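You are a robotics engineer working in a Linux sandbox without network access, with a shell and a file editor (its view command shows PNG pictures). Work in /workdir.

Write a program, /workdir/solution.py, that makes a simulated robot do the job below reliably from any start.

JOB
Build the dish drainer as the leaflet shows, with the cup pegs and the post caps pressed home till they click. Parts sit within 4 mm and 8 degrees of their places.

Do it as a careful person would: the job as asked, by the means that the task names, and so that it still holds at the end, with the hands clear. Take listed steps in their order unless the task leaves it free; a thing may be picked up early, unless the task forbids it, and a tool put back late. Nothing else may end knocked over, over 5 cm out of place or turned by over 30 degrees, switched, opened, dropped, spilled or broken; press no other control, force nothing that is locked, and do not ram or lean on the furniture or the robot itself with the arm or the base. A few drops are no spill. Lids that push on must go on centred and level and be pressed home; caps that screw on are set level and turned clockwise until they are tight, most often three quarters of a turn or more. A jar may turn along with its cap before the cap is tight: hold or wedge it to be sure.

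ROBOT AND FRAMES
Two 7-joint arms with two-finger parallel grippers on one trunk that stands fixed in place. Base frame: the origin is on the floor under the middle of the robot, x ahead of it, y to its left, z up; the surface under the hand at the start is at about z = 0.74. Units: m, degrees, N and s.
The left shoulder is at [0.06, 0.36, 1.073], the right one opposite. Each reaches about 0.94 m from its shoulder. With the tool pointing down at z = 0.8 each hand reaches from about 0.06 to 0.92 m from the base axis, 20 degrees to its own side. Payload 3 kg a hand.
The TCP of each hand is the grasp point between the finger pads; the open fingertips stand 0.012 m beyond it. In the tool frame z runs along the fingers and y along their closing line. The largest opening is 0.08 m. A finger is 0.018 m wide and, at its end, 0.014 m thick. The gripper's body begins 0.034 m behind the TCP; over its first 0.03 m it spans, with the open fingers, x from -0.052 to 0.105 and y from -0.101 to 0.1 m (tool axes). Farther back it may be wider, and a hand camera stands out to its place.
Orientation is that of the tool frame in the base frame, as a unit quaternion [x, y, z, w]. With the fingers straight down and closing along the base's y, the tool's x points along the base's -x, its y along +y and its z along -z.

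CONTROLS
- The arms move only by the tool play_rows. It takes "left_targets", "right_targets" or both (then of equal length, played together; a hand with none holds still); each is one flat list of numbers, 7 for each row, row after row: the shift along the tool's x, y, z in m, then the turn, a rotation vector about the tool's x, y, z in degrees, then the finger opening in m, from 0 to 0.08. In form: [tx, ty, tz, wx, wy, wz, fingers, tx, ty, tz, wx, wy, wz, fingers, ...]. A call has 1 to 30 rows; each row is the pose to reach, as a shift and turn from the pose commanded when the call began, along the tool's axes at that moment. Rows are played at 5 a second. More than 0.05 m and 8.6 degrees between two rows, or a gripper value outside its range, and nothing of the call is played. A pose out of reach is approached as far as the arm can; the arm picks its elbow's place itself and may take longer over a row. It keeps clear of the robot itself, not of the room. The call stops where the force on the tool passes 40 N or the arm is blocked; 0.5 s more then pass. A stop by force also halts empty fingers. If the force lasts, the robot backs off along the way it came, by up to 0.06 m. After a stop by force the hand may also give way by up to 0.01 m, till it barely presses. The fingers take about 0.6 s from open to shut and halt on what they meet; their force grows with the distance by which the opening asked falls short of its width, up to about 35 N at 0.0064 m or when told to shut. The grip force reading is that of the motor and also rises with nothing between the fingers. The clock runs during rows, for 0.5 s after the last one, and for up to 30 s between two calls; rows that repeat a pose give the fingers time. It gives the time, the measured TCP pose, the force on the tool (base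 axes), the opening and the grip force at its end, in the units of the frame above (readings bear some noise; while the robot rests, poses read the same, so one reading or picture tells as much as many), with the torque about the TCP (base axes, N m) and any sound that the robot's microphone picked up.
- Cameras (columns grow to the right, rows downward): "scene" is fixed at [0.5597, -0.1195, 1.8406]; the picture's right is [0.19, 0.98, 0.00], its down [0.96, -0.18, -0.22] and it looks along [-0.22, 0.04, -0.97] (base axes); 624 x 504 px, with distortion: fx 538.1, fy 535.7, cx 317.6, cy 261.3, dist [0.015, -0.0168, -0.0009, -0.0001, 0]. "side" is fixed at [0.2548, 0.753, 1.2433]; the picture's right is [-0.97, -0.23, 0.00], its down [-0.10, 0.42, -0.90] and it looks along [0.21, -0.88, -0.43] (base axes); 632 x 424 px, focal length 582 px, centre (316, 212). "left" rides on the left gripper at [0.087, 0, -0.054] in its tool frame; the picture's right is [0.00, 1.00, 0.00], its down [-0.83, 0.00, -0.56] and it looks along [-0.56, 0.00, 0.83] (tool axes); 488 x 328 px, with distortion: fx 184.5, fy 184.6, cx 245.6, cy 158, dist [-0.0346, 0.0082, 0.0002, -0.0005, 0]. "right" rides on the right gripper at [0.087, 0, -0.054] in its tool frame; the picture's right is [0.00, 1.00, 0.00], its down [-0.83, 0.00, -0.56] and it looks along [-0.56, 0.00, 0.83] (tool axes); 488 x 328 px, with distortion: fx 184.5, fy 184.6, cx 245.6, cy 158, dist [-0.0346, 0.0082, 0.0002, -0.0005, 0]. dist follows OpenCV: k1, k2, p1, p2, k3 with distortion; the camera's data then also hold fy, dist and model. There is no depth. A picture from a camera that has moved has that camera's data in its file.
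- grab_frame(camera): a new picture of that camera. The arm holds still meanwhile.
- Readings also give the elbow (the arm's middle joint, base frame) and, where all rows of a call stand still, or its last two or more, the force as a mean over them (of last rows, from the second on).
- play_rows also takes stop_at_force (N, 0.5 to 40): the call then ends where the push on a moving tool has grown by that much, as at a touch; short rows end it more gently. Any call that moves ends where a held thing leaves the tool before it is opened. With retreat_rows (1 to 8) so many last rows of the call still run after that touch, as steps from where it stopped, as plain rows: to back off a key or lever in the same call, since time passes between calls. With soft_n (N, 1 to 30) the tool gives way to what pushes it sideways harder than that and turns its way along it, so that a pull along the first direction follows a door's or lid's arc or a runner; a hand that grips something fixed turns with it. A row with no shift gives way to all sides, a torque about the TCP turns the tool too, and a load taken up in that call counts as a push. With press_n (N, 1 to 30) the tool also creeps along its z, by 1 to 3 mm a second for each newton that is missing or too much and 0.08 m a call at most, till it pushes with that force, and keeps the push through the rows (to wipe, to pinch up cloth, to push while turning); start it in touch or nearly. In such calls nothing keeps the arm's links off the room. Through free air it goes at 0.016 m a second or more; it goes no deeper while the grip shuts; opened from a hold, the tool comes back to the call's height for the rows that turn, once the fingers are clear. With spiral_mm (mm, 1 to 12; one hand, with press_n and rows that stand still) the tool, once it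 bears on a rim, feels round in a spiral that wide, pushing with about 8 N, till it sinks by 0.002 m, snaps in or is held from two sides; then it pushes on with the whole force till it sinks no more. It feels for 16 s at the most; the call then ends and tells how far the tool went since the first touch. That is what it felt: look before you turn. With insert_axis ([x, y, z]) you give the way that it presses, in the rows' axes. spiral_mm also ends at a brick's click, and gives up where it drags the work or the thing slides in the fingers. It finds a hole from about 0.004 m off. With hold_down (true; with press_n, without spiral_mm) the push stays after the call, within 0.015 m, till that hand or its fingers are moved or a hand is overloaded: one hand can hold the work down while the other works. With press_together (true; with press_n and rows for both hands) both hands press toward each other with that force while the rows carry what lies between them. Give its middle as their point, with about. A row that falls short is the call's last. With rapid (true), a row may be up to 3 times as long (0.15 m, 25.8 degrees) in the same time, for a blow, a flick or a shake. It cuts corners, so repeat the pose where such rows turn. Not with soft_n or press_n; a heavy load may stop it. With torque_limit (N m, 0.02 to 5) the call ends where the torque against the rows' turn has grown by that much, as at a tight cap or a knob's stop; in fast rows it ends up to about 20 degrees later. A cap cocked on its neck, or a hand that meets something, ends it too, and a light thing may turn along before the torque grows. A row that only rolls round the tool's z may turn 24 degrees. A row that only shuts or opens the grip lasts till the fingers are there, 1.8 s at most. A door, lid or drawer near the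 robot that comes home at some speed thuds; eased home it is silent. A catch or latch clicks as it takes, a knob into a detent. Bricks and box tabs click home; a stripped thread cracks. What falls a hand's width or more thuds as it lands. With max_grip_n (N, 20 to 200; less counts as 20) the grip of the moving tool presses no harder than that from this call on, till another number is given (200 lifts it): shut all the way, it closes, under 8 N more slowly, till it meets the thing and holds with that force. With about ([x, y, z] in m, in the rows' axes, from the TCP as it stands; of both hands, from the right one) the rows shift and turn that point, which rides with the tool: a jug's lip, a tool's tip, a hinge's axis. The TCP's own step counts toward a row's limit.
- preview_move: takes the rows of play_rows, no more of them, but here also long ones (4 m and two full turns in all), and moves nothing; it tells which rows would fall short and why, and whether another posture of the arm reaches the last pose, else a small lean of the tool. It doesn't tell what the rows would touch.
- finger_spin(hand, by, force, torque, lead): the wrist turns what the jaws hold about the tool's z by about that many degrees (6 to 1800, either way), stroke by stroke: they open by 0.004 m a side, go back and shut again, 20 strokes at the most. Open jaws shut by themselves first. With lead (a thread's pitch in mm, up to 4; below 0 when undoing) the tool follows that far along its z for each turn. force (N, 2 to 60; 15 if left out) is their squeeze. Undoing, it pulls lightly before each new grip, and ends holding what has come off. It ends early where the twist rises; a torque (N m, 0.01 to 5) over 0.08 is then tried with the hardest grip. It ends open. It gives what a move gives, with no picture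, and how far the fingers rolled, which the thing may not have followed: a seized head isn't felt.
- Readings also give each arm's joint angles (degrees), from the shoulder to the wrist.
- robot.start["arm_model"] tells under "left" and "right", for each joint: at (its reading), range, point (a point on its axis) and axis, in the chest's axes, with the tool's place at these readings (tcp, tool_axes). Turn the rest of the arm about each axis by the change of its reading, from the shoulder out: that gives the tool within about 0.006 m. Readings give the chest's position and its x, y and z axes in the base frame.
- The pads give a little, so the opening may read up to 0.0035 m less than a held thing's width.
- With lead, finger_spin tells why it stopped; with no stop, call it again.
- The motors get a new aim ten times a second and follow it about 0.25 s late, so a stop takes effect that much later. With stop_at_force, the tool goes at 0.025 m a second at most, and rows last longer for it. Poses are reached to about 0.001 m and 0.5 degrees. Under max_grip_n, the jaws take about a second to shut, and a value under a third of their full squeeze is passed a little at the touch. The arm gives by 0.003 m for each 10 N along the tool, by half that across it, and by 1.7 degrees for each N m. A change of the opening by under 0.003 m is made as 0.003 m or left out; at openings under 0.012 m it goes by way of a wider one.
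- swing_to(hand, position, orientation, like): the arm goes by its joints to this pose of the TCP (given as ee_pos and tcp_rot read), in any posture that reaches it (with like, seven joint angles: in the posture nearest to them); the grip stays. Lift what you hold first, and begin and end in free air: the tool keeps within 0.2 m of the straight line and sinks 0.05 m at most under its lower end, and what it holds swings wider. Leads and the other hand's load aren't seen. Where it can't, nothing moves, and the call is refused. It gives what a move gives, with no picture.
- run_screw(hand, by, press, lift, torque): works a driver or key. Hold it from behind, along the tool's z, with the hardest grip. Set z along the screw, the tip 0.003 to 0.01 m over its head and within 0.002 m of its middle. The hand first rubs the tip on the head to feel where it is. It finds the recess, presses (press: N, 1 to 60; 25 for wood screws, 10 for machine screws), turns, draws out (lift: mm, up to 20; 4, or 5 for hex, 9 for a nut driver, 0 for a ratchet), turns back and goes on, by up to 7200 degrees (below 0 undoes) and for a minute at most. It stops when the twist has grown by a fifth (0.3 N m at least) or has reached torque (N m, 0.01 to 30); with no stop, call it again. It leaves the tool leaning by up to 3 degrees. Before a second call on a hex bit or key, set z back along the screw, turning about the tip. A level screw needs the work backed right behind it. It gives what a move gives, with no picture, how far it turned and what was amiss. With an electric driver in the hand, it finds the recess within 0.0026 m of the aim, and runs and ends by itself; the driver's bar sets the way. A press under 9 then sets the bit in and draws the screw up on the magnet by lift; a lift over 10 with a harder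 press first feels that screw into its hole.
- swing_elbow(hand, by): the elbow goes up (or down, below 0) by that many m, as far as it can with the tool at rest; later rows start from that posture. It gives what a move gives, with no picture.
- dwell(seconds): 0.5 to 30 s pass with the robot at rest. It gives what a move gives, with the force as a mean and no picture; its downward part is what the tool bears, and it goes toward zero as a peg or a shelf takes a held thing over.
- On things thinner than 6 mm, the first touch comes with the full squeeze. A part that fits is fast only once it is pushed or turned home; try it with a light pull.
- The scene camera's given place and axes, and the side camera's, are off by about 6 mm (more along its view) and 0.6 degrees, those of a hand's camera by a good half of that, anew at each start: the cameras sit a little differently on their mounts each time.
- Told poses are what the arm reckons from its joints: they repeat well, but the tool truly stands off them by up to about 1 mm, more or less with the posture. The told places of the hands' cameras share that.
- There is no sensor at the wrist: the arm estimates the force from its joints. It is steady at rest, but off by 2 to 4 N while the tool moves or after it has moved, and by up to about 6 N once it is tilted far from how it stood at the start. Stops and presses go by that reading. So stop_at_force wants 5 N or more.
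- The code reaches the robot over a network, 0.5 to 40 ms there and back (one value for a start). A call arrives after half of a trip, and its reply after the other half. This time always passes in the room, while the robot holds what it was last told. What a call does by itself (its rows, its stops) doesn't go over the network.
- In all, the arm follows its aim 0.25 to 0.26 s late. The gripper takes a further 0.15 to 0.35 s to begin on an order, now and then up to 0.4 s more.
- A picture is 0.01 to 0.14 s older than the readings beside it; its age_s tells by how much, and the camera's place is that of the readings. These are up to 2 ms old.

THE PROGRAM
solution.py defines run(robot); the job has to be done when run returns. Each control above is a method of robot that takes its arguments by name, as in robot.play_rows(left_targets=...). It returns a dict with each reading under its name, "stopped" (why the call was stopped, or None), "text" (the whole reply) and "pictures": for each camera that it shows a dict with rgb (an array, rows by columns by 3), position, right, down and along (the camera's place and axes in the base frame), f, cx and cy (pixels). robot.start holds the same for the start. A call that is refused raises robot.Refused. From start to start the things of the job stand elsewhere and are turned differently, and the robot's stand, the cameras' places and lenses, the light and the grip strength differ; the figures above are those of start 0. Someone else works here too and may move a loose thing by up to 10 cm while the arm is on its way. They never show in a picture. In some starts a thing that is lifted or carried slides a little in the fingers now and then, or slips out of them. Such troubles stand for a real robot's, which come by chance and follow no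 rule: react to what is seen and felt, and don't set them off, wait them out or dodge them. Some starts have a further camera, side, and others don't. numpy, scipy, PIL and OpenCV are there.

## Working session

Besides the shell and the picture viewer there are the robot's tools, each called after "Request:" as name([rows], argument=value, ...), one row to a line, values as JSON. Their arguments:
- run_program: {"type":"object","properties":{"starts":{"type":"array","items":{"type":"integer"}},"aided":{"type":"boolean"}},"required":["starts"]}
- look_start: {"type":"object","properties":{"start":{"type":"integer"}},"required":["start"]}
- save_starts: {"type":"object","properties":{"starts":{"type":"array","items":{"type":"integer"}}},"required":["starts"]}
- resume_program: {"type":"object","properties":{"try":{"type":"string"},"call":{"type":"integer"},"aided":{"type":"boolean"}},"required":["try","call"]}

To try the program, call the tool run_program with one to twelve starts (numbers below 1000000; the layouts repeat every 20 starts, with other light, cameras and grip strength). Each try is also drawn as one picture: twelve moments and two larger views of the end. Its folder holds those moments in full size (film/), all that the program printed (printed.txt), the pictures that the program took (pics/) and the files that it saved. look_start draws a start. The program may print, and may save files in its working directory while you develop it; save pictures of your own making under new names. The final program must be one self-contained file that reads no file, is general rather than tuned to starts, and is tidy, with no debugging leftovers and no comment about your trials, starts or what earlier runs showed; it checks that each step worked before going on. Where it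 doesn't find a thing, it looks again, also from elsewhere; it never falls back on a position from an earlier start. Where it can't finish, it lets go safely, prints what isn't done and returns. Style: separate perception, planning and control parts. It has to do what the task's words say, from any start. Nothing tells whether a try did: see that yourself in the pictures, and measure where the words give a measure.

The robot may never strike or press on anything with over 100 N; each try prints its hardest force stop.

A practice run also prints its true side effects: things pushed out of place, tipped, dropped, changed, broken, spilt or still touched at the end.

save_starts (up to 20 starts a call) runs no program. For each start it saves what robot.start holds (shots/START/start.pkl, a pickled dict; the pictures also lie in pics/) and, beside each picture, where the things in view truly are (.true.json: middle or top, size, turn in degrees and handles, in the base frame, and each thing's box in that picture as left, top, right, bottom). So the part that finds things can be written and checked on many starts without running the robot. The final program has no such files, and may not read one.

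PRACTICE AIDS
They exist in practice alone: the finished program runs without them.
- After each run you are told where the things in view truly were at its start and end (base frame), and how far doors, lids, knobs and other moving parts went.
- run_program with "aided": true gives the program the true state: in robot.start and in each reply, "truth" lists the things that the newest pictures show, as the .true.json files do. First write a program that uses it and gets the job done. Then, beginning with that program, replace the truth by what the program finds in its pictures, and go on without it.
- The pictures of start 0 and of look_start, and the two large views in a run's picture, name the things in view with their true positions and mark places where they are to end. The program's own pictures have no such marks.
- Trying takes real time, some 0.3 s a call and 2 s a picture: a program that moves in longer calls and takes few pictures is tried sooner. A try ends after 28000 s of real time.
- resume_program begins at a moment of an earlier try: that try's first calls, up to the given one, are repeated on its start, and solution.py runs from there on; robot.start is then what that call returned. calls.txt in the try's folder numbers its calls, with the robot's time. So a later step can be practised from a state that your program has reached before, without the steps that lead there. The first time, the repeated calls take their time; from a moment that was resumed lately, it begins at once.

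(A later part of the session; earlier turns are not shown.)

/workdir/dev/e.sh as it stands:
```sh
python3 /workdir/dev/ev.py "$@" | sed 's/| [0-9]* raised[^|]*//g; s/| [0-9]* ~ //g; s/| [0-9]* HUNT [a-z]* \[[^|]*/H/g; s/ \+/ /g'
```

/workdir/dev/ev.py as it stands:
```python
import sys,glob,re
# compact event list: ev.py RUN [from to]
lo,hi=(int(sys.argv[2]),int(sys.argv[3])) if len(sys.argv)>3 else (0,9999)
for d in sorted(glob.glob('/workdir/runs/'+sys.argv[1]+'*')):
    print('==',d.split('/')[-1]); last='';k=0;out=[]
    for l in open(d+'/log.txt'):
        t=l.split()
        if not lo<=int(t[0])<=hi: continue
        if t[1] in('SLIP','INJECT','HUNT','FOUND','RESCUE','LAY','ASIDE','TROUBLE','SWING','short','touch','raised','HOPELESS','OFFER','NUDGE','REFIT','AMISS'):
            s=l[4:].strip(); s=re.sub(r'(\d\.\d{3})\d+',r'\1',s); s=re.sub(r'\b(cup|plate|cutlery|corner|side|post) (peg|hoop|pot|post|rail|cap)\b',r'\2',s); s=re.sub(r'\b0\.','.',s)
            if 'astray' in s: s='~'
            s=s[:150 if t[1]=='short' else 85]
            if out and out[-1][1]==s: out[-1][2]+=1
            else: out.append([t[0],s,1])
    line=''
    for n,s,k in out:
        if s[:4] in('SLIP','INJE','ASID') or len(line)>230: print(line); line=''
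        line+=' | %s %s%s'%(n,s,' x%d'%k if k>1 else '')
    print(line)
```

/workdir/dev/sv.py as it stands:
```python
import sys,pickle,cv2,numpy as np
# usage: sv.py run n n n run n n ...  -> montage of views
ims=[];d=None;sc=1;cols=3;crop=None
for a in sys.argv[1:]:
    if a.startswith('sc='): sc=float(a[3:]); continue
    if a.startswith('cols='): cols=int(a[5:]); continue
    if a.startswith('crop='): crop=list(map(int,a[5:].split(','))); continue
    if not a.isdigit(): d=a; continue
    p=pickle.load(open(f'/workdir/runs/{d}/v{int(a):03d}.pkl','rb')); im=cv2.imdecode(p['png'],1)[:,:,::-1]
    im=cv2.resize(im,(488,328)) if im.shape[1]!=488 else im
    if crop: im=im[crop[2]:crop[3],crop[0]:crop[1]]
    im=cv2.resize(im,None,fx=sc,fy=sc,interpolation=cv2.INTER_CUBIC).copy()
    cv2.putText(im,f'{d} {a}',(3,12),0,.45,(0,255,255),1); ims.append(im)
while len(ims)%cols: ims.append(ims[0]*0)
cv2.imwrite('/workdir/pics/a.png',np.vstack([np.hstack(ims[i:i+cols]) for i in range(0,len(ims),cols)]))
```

Request:
run_program(starts=[44,45,46,47,48,49,50,51,52,53,54,55])

```text
start 44: the program ran to its end; ended at 899 s after 518 calls; force stops 0; side effects: none; picture: runs/037_start44/film.png
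truly, at the start (base frame, m): drainer base middle [0.514, -0.183, 0.755], turned -91.0 degrees; plate hoop middle [0.516, -0.401, 0.791], turned -90.0 degrees; corner post middle [0.536, 0.219, 0.809], turned -90.0 degrees; plate hoop middle [0.516, -0.447, 0.791], turned -90.0 degrees; corner post middle [0.536, 0.173, 0.809], turned -90.0 degrees; plate hoop middle [0.516, -0.493, 0.791], turned -90.0 degrees; corner post middle [0.536, 0.127, 0.809], turned -90.0 degrees; plate hoop middle [0.516, -0.539, 0.791], turned -90.0 degrees; corner post middle [0.536, 0.081, 0.809], turned -90.0 degrees; cutlery pot middle [0.354, -0.404, 0.79], turned 86.0 degrees; side rail middle [0.295, -0.224, 0.747], turned -91.0 degrees; cutlery pot middle [0.32, -0.498, 0.79], turned 68.0 degrees; side rail middle [0.341, -0.115, 0.747], turned -89.0 degrees; cup peg middle [0.466, 0.219, 0.792], turned -90.0 degrees; post cap middle [0.408, 0.106, 0.749], turned -18.0 degrees; cup peg middle [0.466, 0.173, 0.792], turned -90.0 degrees
truly, at the end (base frame, m): drainer base middle [0.514, -0.183, 0.755], turned -91.0 degrees; plate hoop middle [0.516, -0.043, 0.797], turned -91.0 degrees; corner post middle [0.434, -0.017, 0.816], turned -106.0 degrees; plate hoop middle [0.515, -0.077, 0.797], turned -91.0 degrees; corner post middle [0.429, -0.346, 0.816], turned -150.0 degrees; plate hoop middle [0.515, -0.108, 0.797], turned -91.0 degrees; corner post middle [0.598, -0.019, 0.816], turned -135.0 degrees; plate hoop middle [0.515, -0.145, 0.797], turned -91.0 degrees; corner post middle [0.593, -0.349, 0.816], turned -150.0 degrees; cutlery pot middle [0.546, -0.31, 0.8], turned 115.0 degrees; side rail middle [0.432, -0.182, 0.862], turned -91.0 degrees; cutlery pot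 middle [0.478, -0.309, 0.8], turned 68.0 degrees; side rail middle [0.596, -0.184, 0.862], turned -91.0 degrees; cup peg middle [0.476, -0.187, 0.799], turned -106.0 degrees; post cap middle [0.593, -0.348, 0.878], turned 6.0 degrees; cup peg middle [0.475, -0.245, 0.799], turned -106.0 degrees

start 45: the program ran to its end; ended at 871 s after 507 calls; force stops 0; side effects: none; picture: runs/037_start45/film.png
truly, at the start (base frame, m): drainer base middle [0.495, -0.157, 0.755], turned -89.0 degrees; plate hoop middle [0.516, -0.401, 0.791], turned -90.0 degrees; corner post middle [0.536, 0.219, 0.809], turned -90.0 degrees; plate hoop middle [0.516, -0.447, 0.791], turned -90.0 degrees; corner post middle [0.536, 0.173, 0.809], turned -90.0 degrees; plate hoop middle [0.516, -0.493, 0.791], turned -90.0 degrees; corner post middle [0.536, 0.127, 0.809], turned -90.0 degrees; plate hoop middle [0.516, -0.539, 0.791], turned -90.0 degrees; corner post middle [0.536, 0.081, 0.809], turned -90.0 degrees; cutlery pot middle [0.301, -0.445, 0.79], turned 20.0 degrees; side rail middle [0.299, -0.054, 0.747], turned -86.0 degrees; cutlery pot middle [0.315, -0.531, 0.79], turned 174.0 degrees; side rail middle [0.358, -0.129, 0.747], turned -88.0 degrees; cup peg middle [0.466, 0.219, 0.792], turned -90.0 degrees; post cap middle [0.392, 0.255, 0.749], turned 79.0 degrees; cup peg middle [0.466, 0.173, 0.792], turned -90.0 degrees
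truly, at the end (base frame, m): drainer base middle [0.495, -0.157, 0.755], turned -89.0 degrees; plate hoop middle [0.494, -0.018, 0.797], turned -89.0 degrees; corner post middle [0.411, 0.007, 0.816], turned -104.0 degrees; plate hoop middle [0.494, -0.051, 0.797], turned -89.0 degrees; corner post middle [0.414, -0.323, 0.816], turned -149.0 degrees; plate hoop middle [0.494, -0.086, 0.797], turned -90.0 degrees; corner post middle [0.575, 0.008, 0.816], turned -134.0 degrees; plate hoop middle [0.494, -0.119, 0.797], turned -89.0 degrees; corner post middle [0.578, -0.321, 0.816], turned -149.0 degrees; cutlery pot middle [0.462, -0.283, 0.8], turned -100.0 degrees; side rail middle [0.577, -0.157, 0.862], turned -89.0 degrees; cutlery pot middle [0.53, -0.283, 0.8], turned -141.0 degrees; side rail middle [0.413, -0.158, 0.862], turned -90.0 degrees; cup peg middle [0.457, -0.162, 0.799], turned -104.0 degrees; post cap middle [0.414, -0.323, 0.878], turned 130.0 degrees; cup peg middle [0.458, -0.22, 0.799], turned -105.0 degrees

start 46: the program ran to its end; ended at 846 s after 491 calls; force stops 0; side effects: none; picture: runs/037_start46/film.png
truly, at the start (base frame, m): drainer base middle [0.487, -0.127, 0.755], turned -92.0 degrees; plate hoop middle [0.516, -0.351, 0.791], turned -90.0 degrees; corner post middle [0.536, 0.269, 0.809], turned -90.0 degrees; plate hoop middle [0.516, -0.397, 0.791], turned -90.0 degrees; corner post middle [0.536, 0.223, 0.809], turned -90.0 degrees; plate hoop middle [0.516, -0.443, 0.791], turned -90.0 degrees; corner post middle [0.536, 0.177, 0.809], turned -90.0 degrees; plate hoop middle [0.516, -0.489, 0.791], turned -90.0 degrees; corner post middle [0.536, 0.131, 0.809], turned -90.0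 degrees; cutlery pot middle [0.309, -0.423, 0.79], turned 168.0 degrees; side rail middle [0.285, -0.133, 0.747], turned -86.0 degrees; cutlery pot middle [0.353, -0.523, 0.79], turned -119.0 degrees; side rail middle [0.347, -0.086, 0.747], turned -88.0 degrees; cup peg middle [0.466, 0.269, 0.792], turned -90.0 degrees; post cap middle [0.362, 0.304, 0.749], turned 38.0 degrees; cup peg middle [0.466, 0.223, 0.792], turned -90.0 degrees
truly, at the end (base frame, m): drainer base middle [0.487, -0.127, 0.755], turned -92.0 degrees; plate hoop middle [0.491, 0.015, 0.797], turned -92.0 degrees; corner post middle [0.41, 0.04, 0.816], turned -106.0 degrees; plate hoop middle [0.49, -0.018, 0.797], turned -92.0 degrees; corner post middle [0.401, -0.289, 0.816], turned -152.0 degrees; plate hoop middle [0.489, -0.053, 0.797], turned -92.0 degrees; corner post middle [0.574, 0.036, 0.816], turned -136.0 degrees; plate hoop middle [0.489, -0.089, 0.797], turned -91.0 degrees; corner post middle [0.565, -0.294, 0.816], turned -151.0 degrees; cutlery pot middle [0.518, -0.255, 0.8], turned 122.0 degrees; side rail middle [0.57, -0.13, 0.862], turned -92.0 degrees; cutlery pot middle [0.45, -0.252, 0.8], turned -30.0 degrees; side rail middle [0.405, -0.125, 0.862], turned -92.0 degrees; cup peg middle [0.45, -0.13, 0.799], turned -106.0 degrees; post cap middle [0.574, 0.036, 0.878], turned 91.0 degrees; cup peg middle [0.448, -0.188, 0.799], turned -107.0 degrees

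start 47: the program ran to its end; ended at 855 s after 490 calls; force stops 0; side effects: none; picture: runs/037_start47/film.png
truly, at the start (base frame, m): drainer base middle [0.497, -0.096, 0.755], turned -85.0 degrees; plate hoop middle [0.516, -0.351, 0.791], turned -90.0 degrees; corner post middle [0.536, 0.269, 0.809], turned -90.0 degrees; plate hoop middle [0.516, -0.397, 0.791], turned -90.0 degrees; corner post middle [0.536, 0.223, 0.809], turned -90.0 degrees; plate hoop middle [0.516, -0.443, 0.791], turned -90.0 degrees; corner post middle [0.536, 0.177, 0.809], turned -90.0 degrees; plate hoop middle [0.516, -0.489, 0.791], turned -90.0 degrees; corner post middle [0.536, 0.131, 0.809], turned -90.0 degrees; cutlery pot middle [0.403, -0.408, 0.79], turned -88.0 degrees; side rail middle [0.311, -0.085, 0.747], turned -92.0 degrees; cutlery pot middle [0.355, -0.49, 0.79], turned 128.0 degrees; side rail middle [0.353, -0.11, 0.747], turned -90.0 degrees; cup peg middle [0.466, 0.269, 0.792], turned -90.0 degrees; post cap middle [0.362, 0.132, 0.749], turned -160.0 degrees; cup peg middle [0.466, 0.223, 0.792], turned -90.0 degrees
truly, at the end (base frame, m): drainer base middle [0.497, -0.096, 0.755], turned -85.0 degrees; plate hoop middle [0.483, 0.045, 0.797], turned -85.0 degrees; corner post middle [0.4, 0.06, 0.816], turned -99.0 degrees; plate hoop middle [0.487, 0.009, 0.797], turned -84.0 degrees; corner post middle [0.431, -0.268, 0.816], turned -144.0 degrees; plate hoop middle [0.49, -0.025, 0.797], turned -85.0 degrees; corner post middle [0.563, 0.075, 0.816], turned -130.0 degrees; plate hoop middle [0.493, -0.059, 0.797], turned -84.0 degrees; corner post middle [0.594, -0.253, 0.816], turned -144.0 degrees; cutlery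 pot middle [0.543, -0.219, 0.8], turned -68.0 degrees; side rail middle [0.579, -0.089, 0.862], turned -85.0 degrees; cutlery pot middle [0.475, -0.226, 0.8], turned 134.0 degrees; side rail middle [0.415, -0.104, 0.862], turned -85.0 degrees; cup peg middle [0.46, -0.104, 0.799], turned -100.0 degrees; post cap middle [0.431, -0.268, 0.878], turned -179.0 degrees; cup peg middle [0.465, -0.162, 0.799], turned -115.0 degrees

start 48: the program ran to its end; ended at 887 s after 498 calls; force stops 0; side effects: none; picture: runs/037_start48/film.png
truly, at the start (base frame, m): drainer base middle [0.598, -0.052, 0.755], turned -95.0 degrees; plate hoop middle [0.616, -0.301, 0.791], turned -90.0 degrees; corner post middle [0.636, 0.319, 0.809], turned -90.0 degrees; plate hoop middle [0.616, -0.347, 0.791], turned -90.0 degrees; corner post middle [0.636, 0.273, 0.809], turned -90.0 degrees; plate hoop middle [0.616, -0.393, 0.791], turned -90.0 degrees; corner post middle [0.636, 0.227, 0.809], turned -90.0 degrees; plate hoop middle [0.616, -0.439, 0.791], turned -90.0 degrees; corner post middle [0.636, 0.181, 0.809], turned -90.0 degrees; cutlery pot middle [0.459, -0.339, 0.79], turned 56.0 degrees; side rail middle [0.381, -0.108, 0.747], turned -92.0 degrees; cutlery pot middle [0.387, -0.466, 0.79], turned 61.0 degrees; side rail middle [0.432, -0.002, 0.747], turned -92.0 degrees; cup peg middle [0.566, 0.319, 0.792], turned -90.0 degrees; post cap middle [0.735, 0.219, 0.749], turned 127.0 degrees; cup peg middle [0.566, 0.273, 0.792], turned -90.0 degrees
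truly, at the end (base frame, m): drainer base middle [0.598, -0.052, 0.755], turned -95.0 degrees; plate hoop middle [0.61, 0.09, 0.797], turned -95.0 degrees; corner post middle [0.531, 0.119, 0.816], turned -94.0 degrees; plate hoop middle [0.607, 0.053, 0.797], turned -95.0 degrees; corner post middle [0.502, -0.209, 0.816], turned -154.0 degrees; plate hoop middle [0.604, 0.019, 0.797], turned -95.0 degrees; corner post middle [0.694, 0.105, 0.816], turned -35.0 degrees; plate hoop middle [0.602, -0.015, 0.797], turned -95.0 degrees; corner post middle [0.666, -0.223, 0.816], turned -110.0 degrees; cutlery pot middle [0.621, -0.18, 0.8], turned 66.0 degrees; side rail middle [0.517, -0.045, 0.862], turned -95.0 degrees; cutlery pot middle [0.553, -0.175, 0.8], turned 87.0 degrees; side rail middle [0.68, -0.059, 0.862], turned -95.0 degrees; cup peg middle [0.561, -0.053, 0.799], turned -109.0 degrees; post cap middle [0.502, -0.209, 0.878], turned 67.0 degrees; cup peg middle [0.555, -0.111, 0.799], turned -110.0 degrees

start 49: the program ran to its end; ended at 959 s after 549 calls; force stops 0; side effects: none; picture: runs/037_start49/film.png
truly, at the start (base frame, m): drainer base middle [0.527, -0.247, 0.755], turned -92.0 degrees; plate hoop middle [0.566, -0.451, 0.791], turned -90.0 degrees; corner post middle [0.586, 0.169, 0.809], turned -90.0 degrees; plate hoop middle [0.566, -0.497, 0.791], turned -90.0 degrees; corner post middle [0.586, 0.123, 0.809], turned -90.0 degrees; plate hoop middle [0.566, -0.543, 0.791], turned -90.0 degrees; corner post middle [0.586, 0.077, 0.809], turned -90.0 degrees; plate hoop middle [0.566, -0.589, 0.791], turned -90.0 degrees; corner post middle [0.586, 0.031, 0.809], turned -90.0 degrees; cutlery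 pot middle [0.456, -0.523, 0.79], turned 112.0 degrees; side rail middle [0.339, -0.159, 0.747], turned -94.0 degrees; cutlery pot middle [0.35, -0.485, 0.79], turned -176.0 degrees; side rail middle [0.392, -0.24, 0.747], turned 88.0 degrees; cup peg middle [0.516, 0.169, 0.792], turned -90.0 degrees; post cap middle [0.411, 0.166, 0.749], turned 157.0 degrees; cup peg middle [0.516, 0.123, 0.792], turned -90.0 degrees
truly, at the end (base frame, m): drainer base middle [0.527, -0.247, 0.755], turned -92.0 degrees; plate hoop middle [0.531, -0.104, 0.797], turned -92.0 degrees; corner post middle [0.45, -0.08, 0.816], turned -107.0 degrees; plate hoop middle [0.53, -0.141, 0.797], turned -92.0 degrees; corner post middle [0.44, -0.409, 0.816], turned -151.0 degrees; plate hoop middle [0.529, -0.175, 0.797], turned -92.0 degrees; corner post middle [0.614, -0.084, 0.816], turned -136.0 degrees; plate hoop middle [0.528, -0.207, 0.797], turned -92.0 degrees; corner post middle [0.605, -0.414, 0.816], turned -151.0 degrees; cutlery pot middle [0.557, -0.374, 0.8], turned 125.0 degrees; side rail middle [0.609, -0.248, 0.862], turned -91.0 degrees; cutlery pot middle [0.489, -0.372, 0.8], turned -177.0 degrees; side rail middle [0.445, -0.245, 0.862], turned 89.0 degrees; cup peg middle [0.49, -0.25, 0.799], turned -92.0 degrees; post cap middle [0.614, -0.084, 0.878], turned 90.0 degrees; cup peg middle [0.488, -0.308, 0.799], turned -91.0 degrees

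start 50: the program ran to its end; ended at 912 s after 518 calls; force stops 0; side effects: none; picture: runs/037_start50/film.png
truly, at the start (base frame, m): drainer base middle [0.551, -0.16, 0.755], turned -86.0 degrees; plate hoop middle [0.566, -0.401, 0.791], turned -90.0 degrees; corner post middle [0.586, 0.219, 0.809], turned -90.0 degrees; plate hoop middle [0.566, -0.447, 0.791], turned -90.0 degrees; corner post middle [0.586, 0.173, 0.809], turned -90.0 degrees; plate hoop middle [0.566, -0.493, 0.791], turned -90.0 degrees; corner post middle [0.586, 0.127, 0.809], turned -90.0 degrees; plate hoop middle [0.566, -0.539, 0.791], turned -90.0 degrees; corner post middle [0.586, 0.081, 0.809], turned -90.0 degrees; cutlery pot middle [0.393, -0.445, 0.79], turned -44.0 degrees; side rail middle [0.365, -0.169, 0.747], turned -90.0 degrees; cutlery pot middle [0.363, -0.568, 0.79], turned 151.0 degrees; side rail middle [0.403, -0.16, 0.747], turned -90.0 degrees; cup peg middle [0.516, 0.219, 0.792], turned -90.0 degrees; post cap middle [0.317, -0.097, 0.749], turned 142.0 degrees; cup peg middle [0.516, 0.173, 0.792], turned -90.0 degrees
truly, at the end (base frame, m): drainer base middle [0.551, -0.16, 0.755], turned -86.0 degrees; plate hoop middle [0.541, -0.021, 0.797], turned -86.0 degrees; corner post middle [0.458, -0.001, 0.816], turned -101.0 degrees; plate hoop middle [0.544, -0.055, 0.797], turned -86.0 degrees; corner post middle [0.479, -0.33, 0.816], turned -146.0 degrees; plate hoop middle [0.546, -0.089, 0.797], turned -86.0 degrees; corner post middle [0.622, 0.009, 0.816], turned -41.0 degrees; plate hoop middle [0.548, -0.123, 0.797], turned -86.0 degrees; corner post middle [0.643, -0.32, 0.816], turned -146.0 degrees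; cutlery pot middle [0.592, -0.284, 0.8], turned -25.0 degrees; side rail middle [0.633, -0.155, 0.862], turned -87.0 degrees; cutlery pot middle [0.525, -0.289, 0.8], turned 154.0 degrees; side rail middle [0.468, -0.165, 0.862], turned -86.0 degrees; cup peg middle [0.514, -0.167, 0.799], turned -101.0 degrees; post cap middle [0.643, -0.319, 0.878], turned 56.0 degrees; cup peg middle [0.517, -0.225, 0.799], turned -101.0 degrees

start 51: the program ran to its end; ended at 907 s after 518 calls; force stops 0; side effects: none; picture: runs/037_start51/film.png
truly, at the start (base frame, m): drainer base middle [0.537, -0.199, 0.755], turned -89.0 degrees; plate hoop middle [0.566, -0.451, 0.791], turned -90.0 degrees; corner post middle [0.586, 0.169, 0.809], turned -90.0 degrees; plate hoop middle [0.566, -0.497, 0.791], turned -90.0 degrees; corner post middle [0.586, 0.123, 0.809], turned -90.0 degrees; plate hoop middle [0.566, -0.543, 0.791], turned -90.0 degrees; corner post middle [0.586, 0.077, 0.809], turned -90.0 degrees; plate hoop middle [0.566, -0.589, 0.791], turned -90.0 degrees; corner post middle [0.586, 0.031, 0.809], turned -90.0 degrees; cutlery pot middle [0.426, -0.461, 0.79], turned 171.0 degrees; side rail middle [0.354, -0.197, 0.747], turned -90.0 degrees; cutlery pot middle [0.354, -0.598, 0.79], turned 170.0 degrees; side rail middle [0.399, -0.228, 0.747], turned -89.0 degrees; cup peg middle [0.516, 0.169, 0.792], turned -90.0 degrees; post cap middle [0.42, 0.028, 0.749], turned -106.0 degrees; cup peg middle [0.516, 0.123, 0.792], turned -90.0 degrees
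truly, at the end (base frame, m): drainer base middle [0.537, -0.199, 0.755], turned -89.0 degrees; plate hoop middle [0.534, -0.061, 0.797], turned -89.0 degrees; corner post middle [0.451, -0.036, 0.816], turned -102.0 degrees; plate hoop middle [0.535, -0.093, 0.797], turned -89.0 degrees; corner post middle [0.458, -0.365, 0.816], turned -134.0 degrees; plate hoop middle [0.535, -0.125, 0.797], turned -89.0 degrees; corner post middle [0.615, -0.032, 0.816], turned -45.0 degrees; plate hoop middle [0.536, -0.161, 0.797], turned -89.0 degrees; corner post middle [0.622, -0.362, 0.816], turned -149.0 degrees; cutlery pot middle [0.573, -0.323, 0.8], turned -172.0 degrees; side rail middle [0.619, -0.197, 0.862], turned -89.0 degrees; cutlery pot middle [0.505, -0.326, 0.8], turned 172.0 degrees; side rail middle [0.455, -0.2, 0.862], turned -89.0 degrees; cup peg middle [0.5, -0.204, 0.799], turned -104.0 degrees; post cap middle [0.458, -0.365, 0.878], turned -120.0 degrees; cup peg middle [0.5, -0.262, 0.799], turned -104.0 degrees

start 52: the program ran to its end; ended at 872 s after 499 calls; force stops 0; side effects: none; picture: runs/037_start52/film.png
truly, at the start (base frame, m): drainer base middle [0.508, -0.158, 0.755], turned -95.0 degrees; plate hoop middle [0.516, -0.401, 0.791], turned -90.0 degrees; corner post middle [0.536, 0.219, 0.809], turned -90.0 degrees; plate hoop middle [0.516, -0.447, 0.791], turned -90.0 degrees; corner post middle [0.536, 0.173, 0.809], turned -90.0 degrees; plate hoop middle [0.516, -0.493, 0.791], turned -90.0 degrees; corner post middle [0.536, 0.127, 0.809], turned -90.0 degrees; plate hoop middle [0.516, -0.539, 0.791], turned -90.0 degrees; corner post middle [0.536, 0.081, 0.809], turned -90.0 degrees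; cutlery pot middle [0.322, -0.437, 0.79], turned -18.0 degrees; side rail middle [0.29, -0.153, 0.747], turned -89.0 degrees; cutlery pot middle [0.347, -0.542, 0.79], turned -2.0 degrees; side rail middle [0.354, -0.202, 0.747], turned -91.0 degrees; cup peg middle [0.466, 0.219, 0.792], turned -90.0 degrees; post cap middle [0.578, 0.086, 0.749], turned -18.0 degrees; cup peg middle [0.466, 0.173, 0.792], turned -90.0 degrees
truly, at the end (base frame, m): drainer base middle [0.508, -0.158, 0.755], turned -95.0 degrees; plate hoop middle [0.52, -0.016, 0.797], turned -95.0 degrees; corner post middle [0.44, 0.013, 0.816], turned -110.0 degrees; plate hoop middle [0.516, -0.053, 0.797], turned -95.0 degrees; corner post middle [0.412, -0.315, 0.816], turned -154.0 degrees; plate hoop middle [0.514, -0.087, 0.797], turned -95.0 degrees; corner post middle [0.603, 0.0, 0.816], turned -140.0 degrees; plate hoop middle [0.511, -0.12, 0.797], turned -95.0 degrees; corner post middle [0.576, -0.329, 0.816], turned -154.0 degrees; cutlery pot middle [0.464, -0.281, 0.8], turned 142.0 degrees; side rail middle [0.589, -0.165, 0.862], turned -95.0 degrees; cutlery pot middle [0.532, -0.287, 0.8], turned 23.0 degrees; side rail middle [0.427, -0.151, 0.862], turned -95.0 degrees; cup peg middle [0.47, -0.159, 0.799], turned -110.0 degrees; post cap middle [0.412, -0.315, 0.878], turned -77.0 degrees; cup peg middle [0.466, -0.217, 0.799], turned -110.0 degrees

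start 53: the program ran to its end; ended at 3387 s after 1351 calls; force stops 0; side effects: none; picture: runs/037_start53/film.png
truly, at the start (base frame, m): drainer base middle [0.479, -0.129, 0.755], turned -91.0 degrees; plate hoop middle [0.516, -0.351, 0.791], turned -90.0 degrees; corner post middle [0.536, 0.269, 0.809], turned -90.0 degrees; plate hoop middle [0.516, -0.397, 0.791], turned -90.0 degrees; corner post middle [0.536, 0.223, 0.809], turned -90.0 degrees; plate hoop middle [0.516, -0.443, 0.791], turned -90.0 degrees; corner post middle [0.536, 0.177, 0.809], turned -90.0 degrees; plate hoop middle [0.516, -0.489, 0.791], turned -90.0 degrees; corner post middle [0.536, 0.131, 0.809], turned -90.0 degrees; cutlery pot middle [0.397, -0.406, 0.79], turned -74.0 degrees; side rail middle [0.284, -0.087, 0.747], turned -90.0 degrees; cutlery pot middle [0.308, -0.425, 0.79], turned -136.0 degrees; side rail middle [0.346, -0.129, 0.747], turned -89.0 degrees; cup peg middle [0.466, 0.269, 0.792], turned -90.0 degrees; post cap middle [0.552, 0.345, 0.749], turned 115.0 degrees; cup peg middle [0.466, 0.223, 0.792], turned -90.0 degrees
truly, at the end (base frame, m): drainer base middle [0.479, -0.129, 0.755], turned -91.0 degrees; plate hoop middle [0.482, 0.011, 0.797], turned -91.0 degrees; corner post middle [0.4, 0.037, 0.816], turned -106.0 degrees; plate hoop middle [0.482, -0.023, 0.797], turned -91.0 degrees; corner post middle [0.394, -0.292, 0.816], turned -151.0 degrees; plate hoop middle [0.481, -0.057, 0.797], turned -91.0 degrees; corner post middle [0.565, 0.035, 0.816], turned -136.0 degrees; plate hoop middle [0.48, -0.091, 0.797], turned -91.0 degrees; corner post middle [0.558, -0.295, 0.816], turned -150.0 degrees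; cutlery pot middle [0.511, -0.255, 0.8], turned -61.0 degrees; side rail middle [0.561, -0.13, 0.862], turned -91.0 degrees; cutlery pot middle [0.443, -0.254, 0.8], turned 104.0 degrees; side rail middle [0.397, -0.127, 0.862], turned -91.0 degrees; cup peg middle [0.442, -0.133, 0.799], turned -107.0 degrees; post cap middle [0.394, -0.292, 0.878], turned -6.0 degrees; cup peg middle [0.441, -0.191, 0.799], turned -106.0 degrees
Gave up: no further post cap was found that the hands can get at.
Not fitted: 1 x post cap

start 54: the program ran to its end; ended at 857 s after 497 calls; force stops 0; side effects: none; picture: runs/037_start54/film.png
truly, at the start (base frame, m): drainer base middle [0.488, -0.271, 0.755], turned -90.0 degrees; plate hoop middle [0.516, -0.501, 0.791], turned -90.0 degrees; corner post middle [0.536, 0.119, 0.809], turned -90.0 degrees; plate hoop middle [0.516, -0.547, 0.791], turned -90.0 degrees; corner post middle [0.536, 0.073, 0.809], turned -90.0 degrees; plate hoop middle [0.516, -0.593, 0.791], turned -90.0 degrees; corner post middle [0.536, 0.027, 0.809], turned -90.0 degrees; plate hoop middle [0.516, -0.639, 0.791], turned -90.0 degrees; corner post middle [0.536, -0.019, 0.809], turned -90.0 degrees; cutlery pot middle [0.358, -0.518, 0.79], turned -96.0 degrees; side rail middle [0.287, -0.223, 0.747], turned -91.0 degrees; cutlery pot middle [0.318, -0.597, 0.79], turned -79.0 degrees; side rail middle [0.352, -0.293, 0.747], turned -91.0 degrees; cup peg middle [0.466, 0.119, 0.792], turned -90.0 degrees; post cap middle [0.394, -0.016, 0.749], turned 43.0 degrees; cup peg middle [0.466, 0.073, 0.792], turned -90.0 degrees
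truly, at the end (base frame, m): drainer base middle [0.488, -0.271, 0.755], turned -90.0 degrees; plate hoop middle [0.488, -0.132, 0.797], turned -90.0 degrees; corner post middle [0.406, -0.436, 0.816], turned -148.0 degrees; plate hoop middle [0.489, -0.165, 0.797], turned -90.0 degrees; corner post middle [0.406, -0.106, 0.816], turned -90.0 degrees; plate hoop middle [0.488, -0.199, 0.797], turned -90.0 degrees; corner post middle [0.57, -0.107, 0.816], turned -46.0 degrees; plate hoop middle [0.489, -0.233, 0.797], turned -90.0 degrees; corner post middle [0.57, -0.436, 0.816], turned -150.0 degrees; cutlery pot middle [0.523, -0.397, 0.8], turned -81.0 degrees; side rail middle [0.406, -0.271, 0.862], turned -90.0 degrees; cutlery pot middle [0.454, -0.397, 0.8], turned -79.0 degrees; side rail middle [0.57, -0.272, 0.862], turned -90.0 degrees; cup peg middle [0.45, -0.276, 0.799], turned -91.0 degrees; post cap middle [0.57, -0.107, 0.878], turned 41.0 degrees; cup peg middle [0.451, -0.333, 0.799], turned -90.0 degrees

start 55: the program ran to its end; ended at 817 s after 478 calls; force stops 0; side effects: none; picture: runs/037_start55/film.png
truly, at the start (base frame, m): drainer base middle [0.506, -0.19, 0.755], turned -93.0 degrees; plate hoop middle [0.516, -0.451, 0.791], turned -90.0 degrees; corner post middle [0.536, 0.169, 0.809], turned -90.0 degrees; plate hoop middle [0.516, -0.497, 0.791], turned -90.0 degrees; corner post middle [0.536, 0.123, 0.809], turned -90.0 degrees; plate hoop middle [0.516, -0.543, 0.791], turned -90.0 degrees; corner post middle [0.536, 0.077, 0.809], turned -90.0 degrees; plate hoop middle [0.516, -0.589, 0.791], turned -90.0 degrees; corner post middle [0.536, 0.031, 0.809], turned -90.0 degrees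; cutlery pot middle [0.385, -0.446, 0.79], turned -57.0 degrees; side rail middle [0.287, -0.223, 0.747], turned -85.0 degrees; cutlery pot middle [0.386, -0.542, 0.79], turned 146.0 degrees; side rail middle [0.348, -0.21, 0.747], turned -87.0 degrees; cup peg middle [0.466, 0.169, 0.792], turned -90.0 degrees; post cap middle [0.315, 0.1, 0.749], turned 25.0 degrees; cup peg middle [0.466, 0.123, 0.792], turned -90.0 degrees
truly, at the end (base frame, m): drainer base middle [0.506, -0.19, 0.755], turned -93.0 degrees; plate hoop middle [0.512, -0.086, 0.797], turned -93.0 degrees; corner post middle [0.434, -0.021, 0.816], turned -93.0 degrees; plate hoop middle [0.51, -0.118, 0.797], turned -93.0 degrees; corner post middle [0.415, -0.349, 0.816], turned -153.0 degrees; plate hoop middle [0.514, -0.05, 0.797], turned 87.0 degrees; corner post middle [0.597, -0.03, 0.816], turned -49.0 degrees; plate hoop middle [0.509, -0.152, 0.797], turned -93.0 degrees; corner post middle [0.579, -0.359, 0.816], turned -153.0 degrees; cutlery pot middle [0.534, -0.317, 0.8], turned -46.0 degrees; side rail middle [0.424, -0.185, 0.862], turned -93.0 degrees; cutlery pot middle [0.465, -0.314, 0.8], turned 143.0 degrees; side rail middle [0.589, -0.194, 0.862], turned -93.0 degrees; cup peg middle [0.468, -0.192, 0.799], turned -94.0 degrees; post cap middle [0.597, -0.03, 0.878], turned -34.0 degrees; cup peg middle [0.465, -0.25, 0.799], turned -108.0 degrees
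```

```bash
cd /workdir/dev; sh e.sh 037 | grep -v "ASIDE rail 0 left [^|]*$" | cut -c1-900; grep -E "^(1[5-9][0-9]|2[0-9][0-9]) " ../runs/037_start53/log.txt | grep -vE "elbow|raised|route| base " | cut -c1-150 | head -80
```

```text
== 037_start44
 H| 181 FOUND cap [.29 .13 .75] 0 None
 
== 037_start45

 | 020 ASIDE rail 0 left (.357 -.128 .740 2.1) (.342 -.128 .740 .6) [1.1 t180 o29] [.8 t180 | 101 SWING right (.382 -.680 1.080 -179.5) [92 22 -141 135 15 63 -58]
== 037_start46

 | 120 SWING left (.385 .679 1.080 179.7) [-130 76 115 129 -63 101 4] 
== 037_start47

 | 178 SWING left (.378 .679 1.077 -179.7) [-141 60 114 131 -52 86 -4]
== 037_start48
 H| 164 FOUND cap [.53 .37 .75] 0 None
 | 185 SWING left (.380 .679 1.081 179.8) [-151 43 117 133 -39 75 -14]
== 037_start49

 | 030 ASIDE cap 0 left (.619 -.022 .740 -.0) (.679 .117 .740 -.0) [2.2 t340 o33] [4.3 t175 
 | 167 SWING left (.379 .680 1.075 -179.9) [-136 68 114 130 -58 93 0] 
== 037_start50

== 037_start51

 | 188 SWING left (.378 .679 1.079 -180.0) [-146 50 115 132 -46 79 -9] | 188 TROUBLE a move was refused: it found no way there; nothing moved | 188 SWING left (.378 .679 1.079 -180.0) [-146 50 115 132 -46 79 -9]
== 037_start52

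 | 167 SWING left (.382 .681 1.078 179.7) [-149 45 116 132 -41 76 -12]
== 037_start53

 | 028 SLIP hoop (.509 -.294 .888 -179.8) H| 038 FOUND hoop [.49 -.3 .77] 89 None | 038 RESCUE hoop 0 right 6.3 True skew 0 [] [-42.3 -9.17 44.5] [71.9 13.9 -0] .02 | 042 OFFER right [18 2 27 151 136 53 -161]
 | 042 TROUBLE a hoop could not be handed over | 042 LAY hoop (.339 .086 .759 -1.5) [178 10 -0] 85 H| 053 FOUND hoop [.34 .13 .75] 89 None | 053 RESCUE hoop 0 right 4.0 True skew 0 [] [-42 -8 42] [179 -.83 -0] .02
 | 057 OFFER right [80 10 -38 154 141 80 -164] 
 | 172 SLIP rail (.333 -.096 .891 89.8) | 172 SWING left (.380 .680 1.080 179.8) [-132 76 116 129 -63 100 3] H| 182 FOUND rail [.29 -.09 .75] 0 None | 182 NUDGE rail left (.325 -.214 .766 136.2) [-43.8 -0 0] [1.59 1.66 0] True
 H| 194 FOUND rail [.34 -.12 .75] 0 None | 205 NUDGE rail right (.364 -.115 .756 -178.7) [1.31 -0 0] [-2.7 -.06 0] False
 | 205 SWING left (.380 .680 1.076 179.9) [-139 62 114 131 -54 88 -3] H| 217 FOUND rail [.32 -.12 .75] 0 None | 228 SWING left (.379 .680 1.080 179.8) [-134 73 115 130 -61 97 2] | 249 SWING left (.377 .680 1.079 -179.9) [-137 67 114 131 -57 92 -1]
 | 251 touch [-.41 -.19 1.31]
 | 252 SLIP cap (.397 .039 .939 109.5) H| 262 FOUND cap [.41 .07 .75] 0 None | 262 HOPELESS cap [.41 .07 .75] HHH
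 HHHHHHH
 HHHHHH
 | 362 FOUND cap [.39 -.1 .79] 92 None | 362 HOPELESS cap [.39 -.1 .79] HHH
 HHHHHH
 HHHHHHH| 452 FOUND cap [.58 -.31 .86] 90 None
 | 452 RESCUE cap 3 right 24.3 False skew 30 [] [-6.49 1.88 15.7] [-61.3 44.3 16.7] .052 HHH
 HHHHHHHH
 HHHHH
== 037_start54

== 037_start55
 
150  check (0.5630 0.0319 0.7505 -1.0)|0.89,250 [-0.05 -0.4 0.37 -0.43 0.52 0.01]
150 INSTALL corner post 2 left 2.2 (0.5362 0.2215 0.7440 0.3) lean -10 [1.0 t60 o30] [0.2 t0 o30]
151  high (0.5368 0.2226 0.7449 60.3)|0.93,131 [-0.38 0.16]
152  low (0.5364 0.2230 0.7449 60.3)|0.85,133 (0.5362 0.2227 0.7456 60.3)|0.83,264 [-0.27 0.04]
152  grip 0.0152 [2 -0.1 1.5]
155    ! left [] stopped in row 20 (left hand): F (0.3943 -0.2928 0.8546 179.0) [1.8 -0.8 3.5]
155    push 0.8424 (0.3943 -0.2928 0.8546 179.0) [1.8 -0.8 3.5]
155  seated 0.2 0 [0.66 -0.33]
156  error [0.6 -0.53 0.09 -0.11 0.03 -0.13]
158  check (0.3932 -0.2926 0.7522 -1.0)|0.85,246 [-0.13 0.11 0.25 -0.11 0.22 -0.02]
158 INSTALL corner post 3 left 0.1 (0.5359 0.2675 0.7440 0.3) lean 0 [0.0 t0 o30] [0.0 t345 o30]
159  high (0.5366 0.2692 0.7441 0.3)|0.93,131 [-0.15 0.17]
160  low (0.5370 0.2689 0.7441 0.3)|0.85,134 (0.5358 0.2689 0.7455 0.3)|0.88,265 [-0.3 0.24]
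160  grip 0.015 [0.1 0.2 2.4]
163    ! left [] stopped in row 19 (left hand): F (0.4016 0.0369 0.8527 164.1) [-0.6 2 4.1]
163    push 0.841 (0.4016 0.0369 0.8527 164.1) [-0.6 2 4.1]
163  seated -0.3 0 [0.3 -0.4]
164  error [0.56 -0.34 -0.14 0.02 -0.29 0.19]
166  check (0.4002 0.0375 0.7522 -1.1)|0.84,247 [-0.21 0.04 -0.17 -0.14 0.1 -0.17]
166 INSTALL side rail 0 left 3.0 (0.2793 -0.0891 0.7400 0.3) lean 0 [1.9 t180 o26] [0.8 t180 o33]
170  high (0.2778 -0.0887 0.7408 -179.9)|1.00,261 [0 -0]
171  low (0.2786 -0.0896 0.7408 -179.8)|1.00,146 (0.2784 -0.0886 0.7411 -179.9)|0.94,407 [0 0]
171  grip 0.0185 [1.9 0 2.6]
172    ! left [] stopped in row 5 (left hand): the held thing left the tool (0.3336 -0.0966 0.8912 89.8) [1.7 0.8 2.2]
172 SLIP side rail (0.3336 -0.0966 0.8912 89.8)
172 TROUBLE a side rail has gone astray
172 SWING left (0.3803 0.6800 1.0801 179.8) [-132 76 116 129 -63 100 3]
172 HUNT side rail [0.33 -0.1 0.89]
177    stray side rail [0.29 -0.09 0.75] 6 0.9 872 True True
177    stray side rail [0.39 -0.12 0.76] 5 0.53 700 True False
182    stray side rail [0.29 -0.09 0.75] 1 0.93 872 True True
182 FOUND side rail [0.29 -0.09 0.75] 0 None
182 NUDGE side rail left (0.3252 -0.2149 0.7660 136.2) [-43.8 -0 0] [1.59 1.66 0] True
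182    ! left [] stopped in row 11 (left hand): F (0.3260 -0.2156 0.7664 136.1) [1 0.3 3.2]
182    push 0.761 (0.3260 -0.2156 0.7664 136.1) [1 0.3 3.2]
184 TROUBLE a side rail has gone astray
184 HUNT side rail [0.33 -0.12 0.75]
189    stray side rail [0.34 -0.12 0.75] 3 0.99 872 True True
189    stray side rail [0.61 -0.11 0.79] 20 0.55 255 True True
189    stray side rail [0.61 -0.1 0.79] 28 0.52 258 False False
194    stray side rail [0.34 -0.12 0.75] 1 0.96 873 True True
194 FOUND side rail [0.34 -0.12 0.75] 0 None
194 INSTALL side rail 0 left 1.8 (0.2934 -0.0945 0.7400 -179.0) lean 0 [0.8 t0 o33] [0.8 t180 o33]
198  high (0.2941 -0.0932 0.7405 -179.0)|1.00,261 [0 -0]
199  low (0.2950 -0.0950 0.7405 -178.9)|1.00,146 (0.2947 -0.0928 0.7411 -179.1)|0.98,406 [0 0]
199  grip 0.0185 [-0.3 0 2.7]
201    hold 0.0185 [-0.32 -0 -0.21 -0.19 0 0] 0.98
202    hold 0.0185 [-0.32 -0 -0.33 -0.2 0 0] 1.0
202    ! left [] stopped in row 22 (left hand): F (0.5618 -0.1310 0.8706 88.9) [0.3 -0.7 2.6]
202    push 0.8586 (0.5618 -0.1310 0.8706 88.9) [0.3 -0.7 2.6]
202  seated -0.1 0 [0.28 -1.09]
203    hold 0.0185 [-0.32 -0 -0.43 -0.26 0 0] 1.0
203  error [-0.51 1.08 -0.11 -0.16 -0.2 -0.2]
205  check (0.5622 -0.1309 0.8559 -1.0)|1.00,250 [0.39 -0.71 0.08 -0.07 0.13 -0.04]
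205 NUDGE side rail right (0.3640 -0.1155 0.7560 -178.7) [1.31 -0 0] [-2.7 -0.06 0] False
205 SWING left (0.3803 0.6804 1.0768 179.9) [-139 62 114 131 -54 88 -3]
205    push 0.756 (0.3629 -0.1162 0.7546 -178.6) [-0.1 -0.9 2.4]
207 TROUBLE a side rail has gone astray
207 HUNT side rail [0.33 -0.12 0.75]
212    stray side rail [0.32 -0.12 0.75] 0 1.0 872 True True
212    stray side rail [0.63 -0.13 0.76] 28 0.87 157 True True
212    stray side rail [0.63 -0.12 0.76] 7 0.75 145 False True
212    stray side rail [0.35 -0.13 0.74] 60 0.52 876 True False
217    stray side rail [0.32 -0.12 0.75] 1 0.95 872 True True
217 FOUND side rail [0.32 -0.12 0.75] 0 None
217 INSTALL side rail 1 left 1.6 (0.3165 -0.1159 0.7400 179.6) lean 0 [0.8 t0 o33] [0.8 t180 o33]
221  high (0.3171 -0.1149 0.7403 179.5)|1.00,260 [-0 0]
222  low (0.3180 -0.1168 0.7403 179.6)|1.00,146 (0.3177 -0.1145 0.7410 179.5)|0.94,406 [0 0]
222  grip 0.0185 [1.4 0.3 1.4]
224    hold 0.0185 [-0 -0 3.06 0.21 0 0] 0.5
225    hold 0.0185 [-0.42 0.06 0.11 0.27 0 -0] 0.84
225    ! left [] stopped in row 21 (left hand): F (0.3967 -0.1277 0.8709 88.9) [1.3 0.1 1.6]
225    push 0.8586 (0.3967 -0.1277 0.8709 88.9) [1.3 0.1 1.6]
225  seated 0.3 0 [0.11 -0.08]
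226    hold 0.0185 [-0.41 0.01 -0.26 -0.1 0 0] 0.95
226  error [0.21 0.09 -0.15 -0.08 0.06 -0.11]
228  check (0.3974 -0.1273 0.8556 -1.0)|0.98,250 [0.14 0.19 -0.07 -0.1 -1.79 -0.05]
228 INSTALL post cap 0 right 1.1 (0.3854 0.2061 0.7400 0.0) lean 0 [0.0 t20 o37] [0.7 t70 o37]
228 SWING left (0.3799 0.6800 1.0802 179.8) [-134 73 115 130 -61 97 2]
229  high (0.3847 0.2042 0.7404 20.0)|1.00,69 [0 0]
```

```bash
cd /workdir/dev; grep -E "^(24[6-9]|25[0-9]|26[0-2]|36[0-2]|45[0-9]) " ../runs/037_start53/log.txt | grep -vE "elbow|raised| base " | cut -c1-170; python3 sv.py sc=1 cols=3 037_start53 252 253 258 259 260 261 358 448 455
```

```text
247    ! left [heard: snap] stopped in row 18 (left hand): F (0.3947 -0.2938 0.8866 109.2) [0.7 0.9 2.4]
247    push 0.8733 (0.3947 -0.2938 0.8866 109.2) [0.7 0.9 2.4]
247  seated 1.3 1 [0.47 -1.34]
249  check (0.3938 -0.2927 0.8701 -0.6)|0.77,141 [0.34 -0.73 0.39 0.55 1.26 -0]
249 INSTALL post cap 3 left 2.0 (0.3392 0.3912 0.7400 -0.0) lean 10 [0.4 t5 o37] [0.6 t290 o37]
249 SWING left (0.3779 0.6801 1.0790 -179.9) [-137 67 114 131 -57 92 -1]
250  high (0.3402 0.3931 0.7407 5.0)|1.00,69 [0 0]
251  low (0.3405 0.3934 0.7407 5.0)|0.91,69 (0.3404 0.3933 0.7409 5.0)|0.96,138 [0 0]
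251    ! left [] stopped in row 9 (left hand): F (0.3400 0.3931 0.7582 -175.0) [2.7 0.1 3.1]
251  touch [-0.41 -0.19 1.31]
251  grip 0.0218 [1.6 0.9 1.1]
252   route [0.34 0.39 0.4 0.04] [0.8 0.8 0.8 0.8 0.81 0.86 0.9 0.93]
252    ! left [heard: thud] stopped in row 17 (left hand): the held thing left the tool (0.3970 0.0393 0.9398 109.5) [3.4 -1.1 0.5]
252 SLIP post cap (0.3970 0.0393 0.9398 109.5)
252 TROUBLE a post cap has gone astray
252 HUNT post cap [0.4 0.04 0.94]
257    stray post cap [0.41 0.07 0.75] 87 0.72 339 True True
257    stray post cap [0.41 0.07 0.75] 66 0.69 223 False True
257    stray post cap [0.51 -0.19 0.88] 67 0.57 406 True True
262    stray post cap [0.41 0.07 0.75] 1 0.74 230 True True
262 FOUND post cap [0.41 0.07 0.75] 0 None
262 HOPELESS post cap [0.41 0.07 0.75]
262 TROUBLE a post cap has gone astray
262 HUNT post cap [0.41 0.07 0.75]
362 FOUND post cap [0.39 -0.1 0.79] 92 None
362 HOPELESS post cap [0.39 -0.1 0.79]
362 TROUBLE a post cap has gone astray
362 HUNT post cap [0.39 -0.1 0.79]
452 FOUND post cap [0.58 -0.31 0.86] 90 None
452 RESCUE post cap 3 right 24.3 False skew 30 [] [-6.49 1.88 15.7] [-61.3 44.3 16.7] 0.05268246803570492
454  lying (0.5801 -0.2980 0.8577 -97.7)|0.58,170 [-1.33 1.05 -2.31] None
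455  lying (0.5792 -0.2977 0.8562 -97.2)|0.45,255 [-0.92 0.35 -1.53] None
455  grip 0.0 [-0.5 -4 0.1]
455 TROUBLE a post cap has gone astray
455 HUNT post cap [0.58 -0.31 0.86]
```

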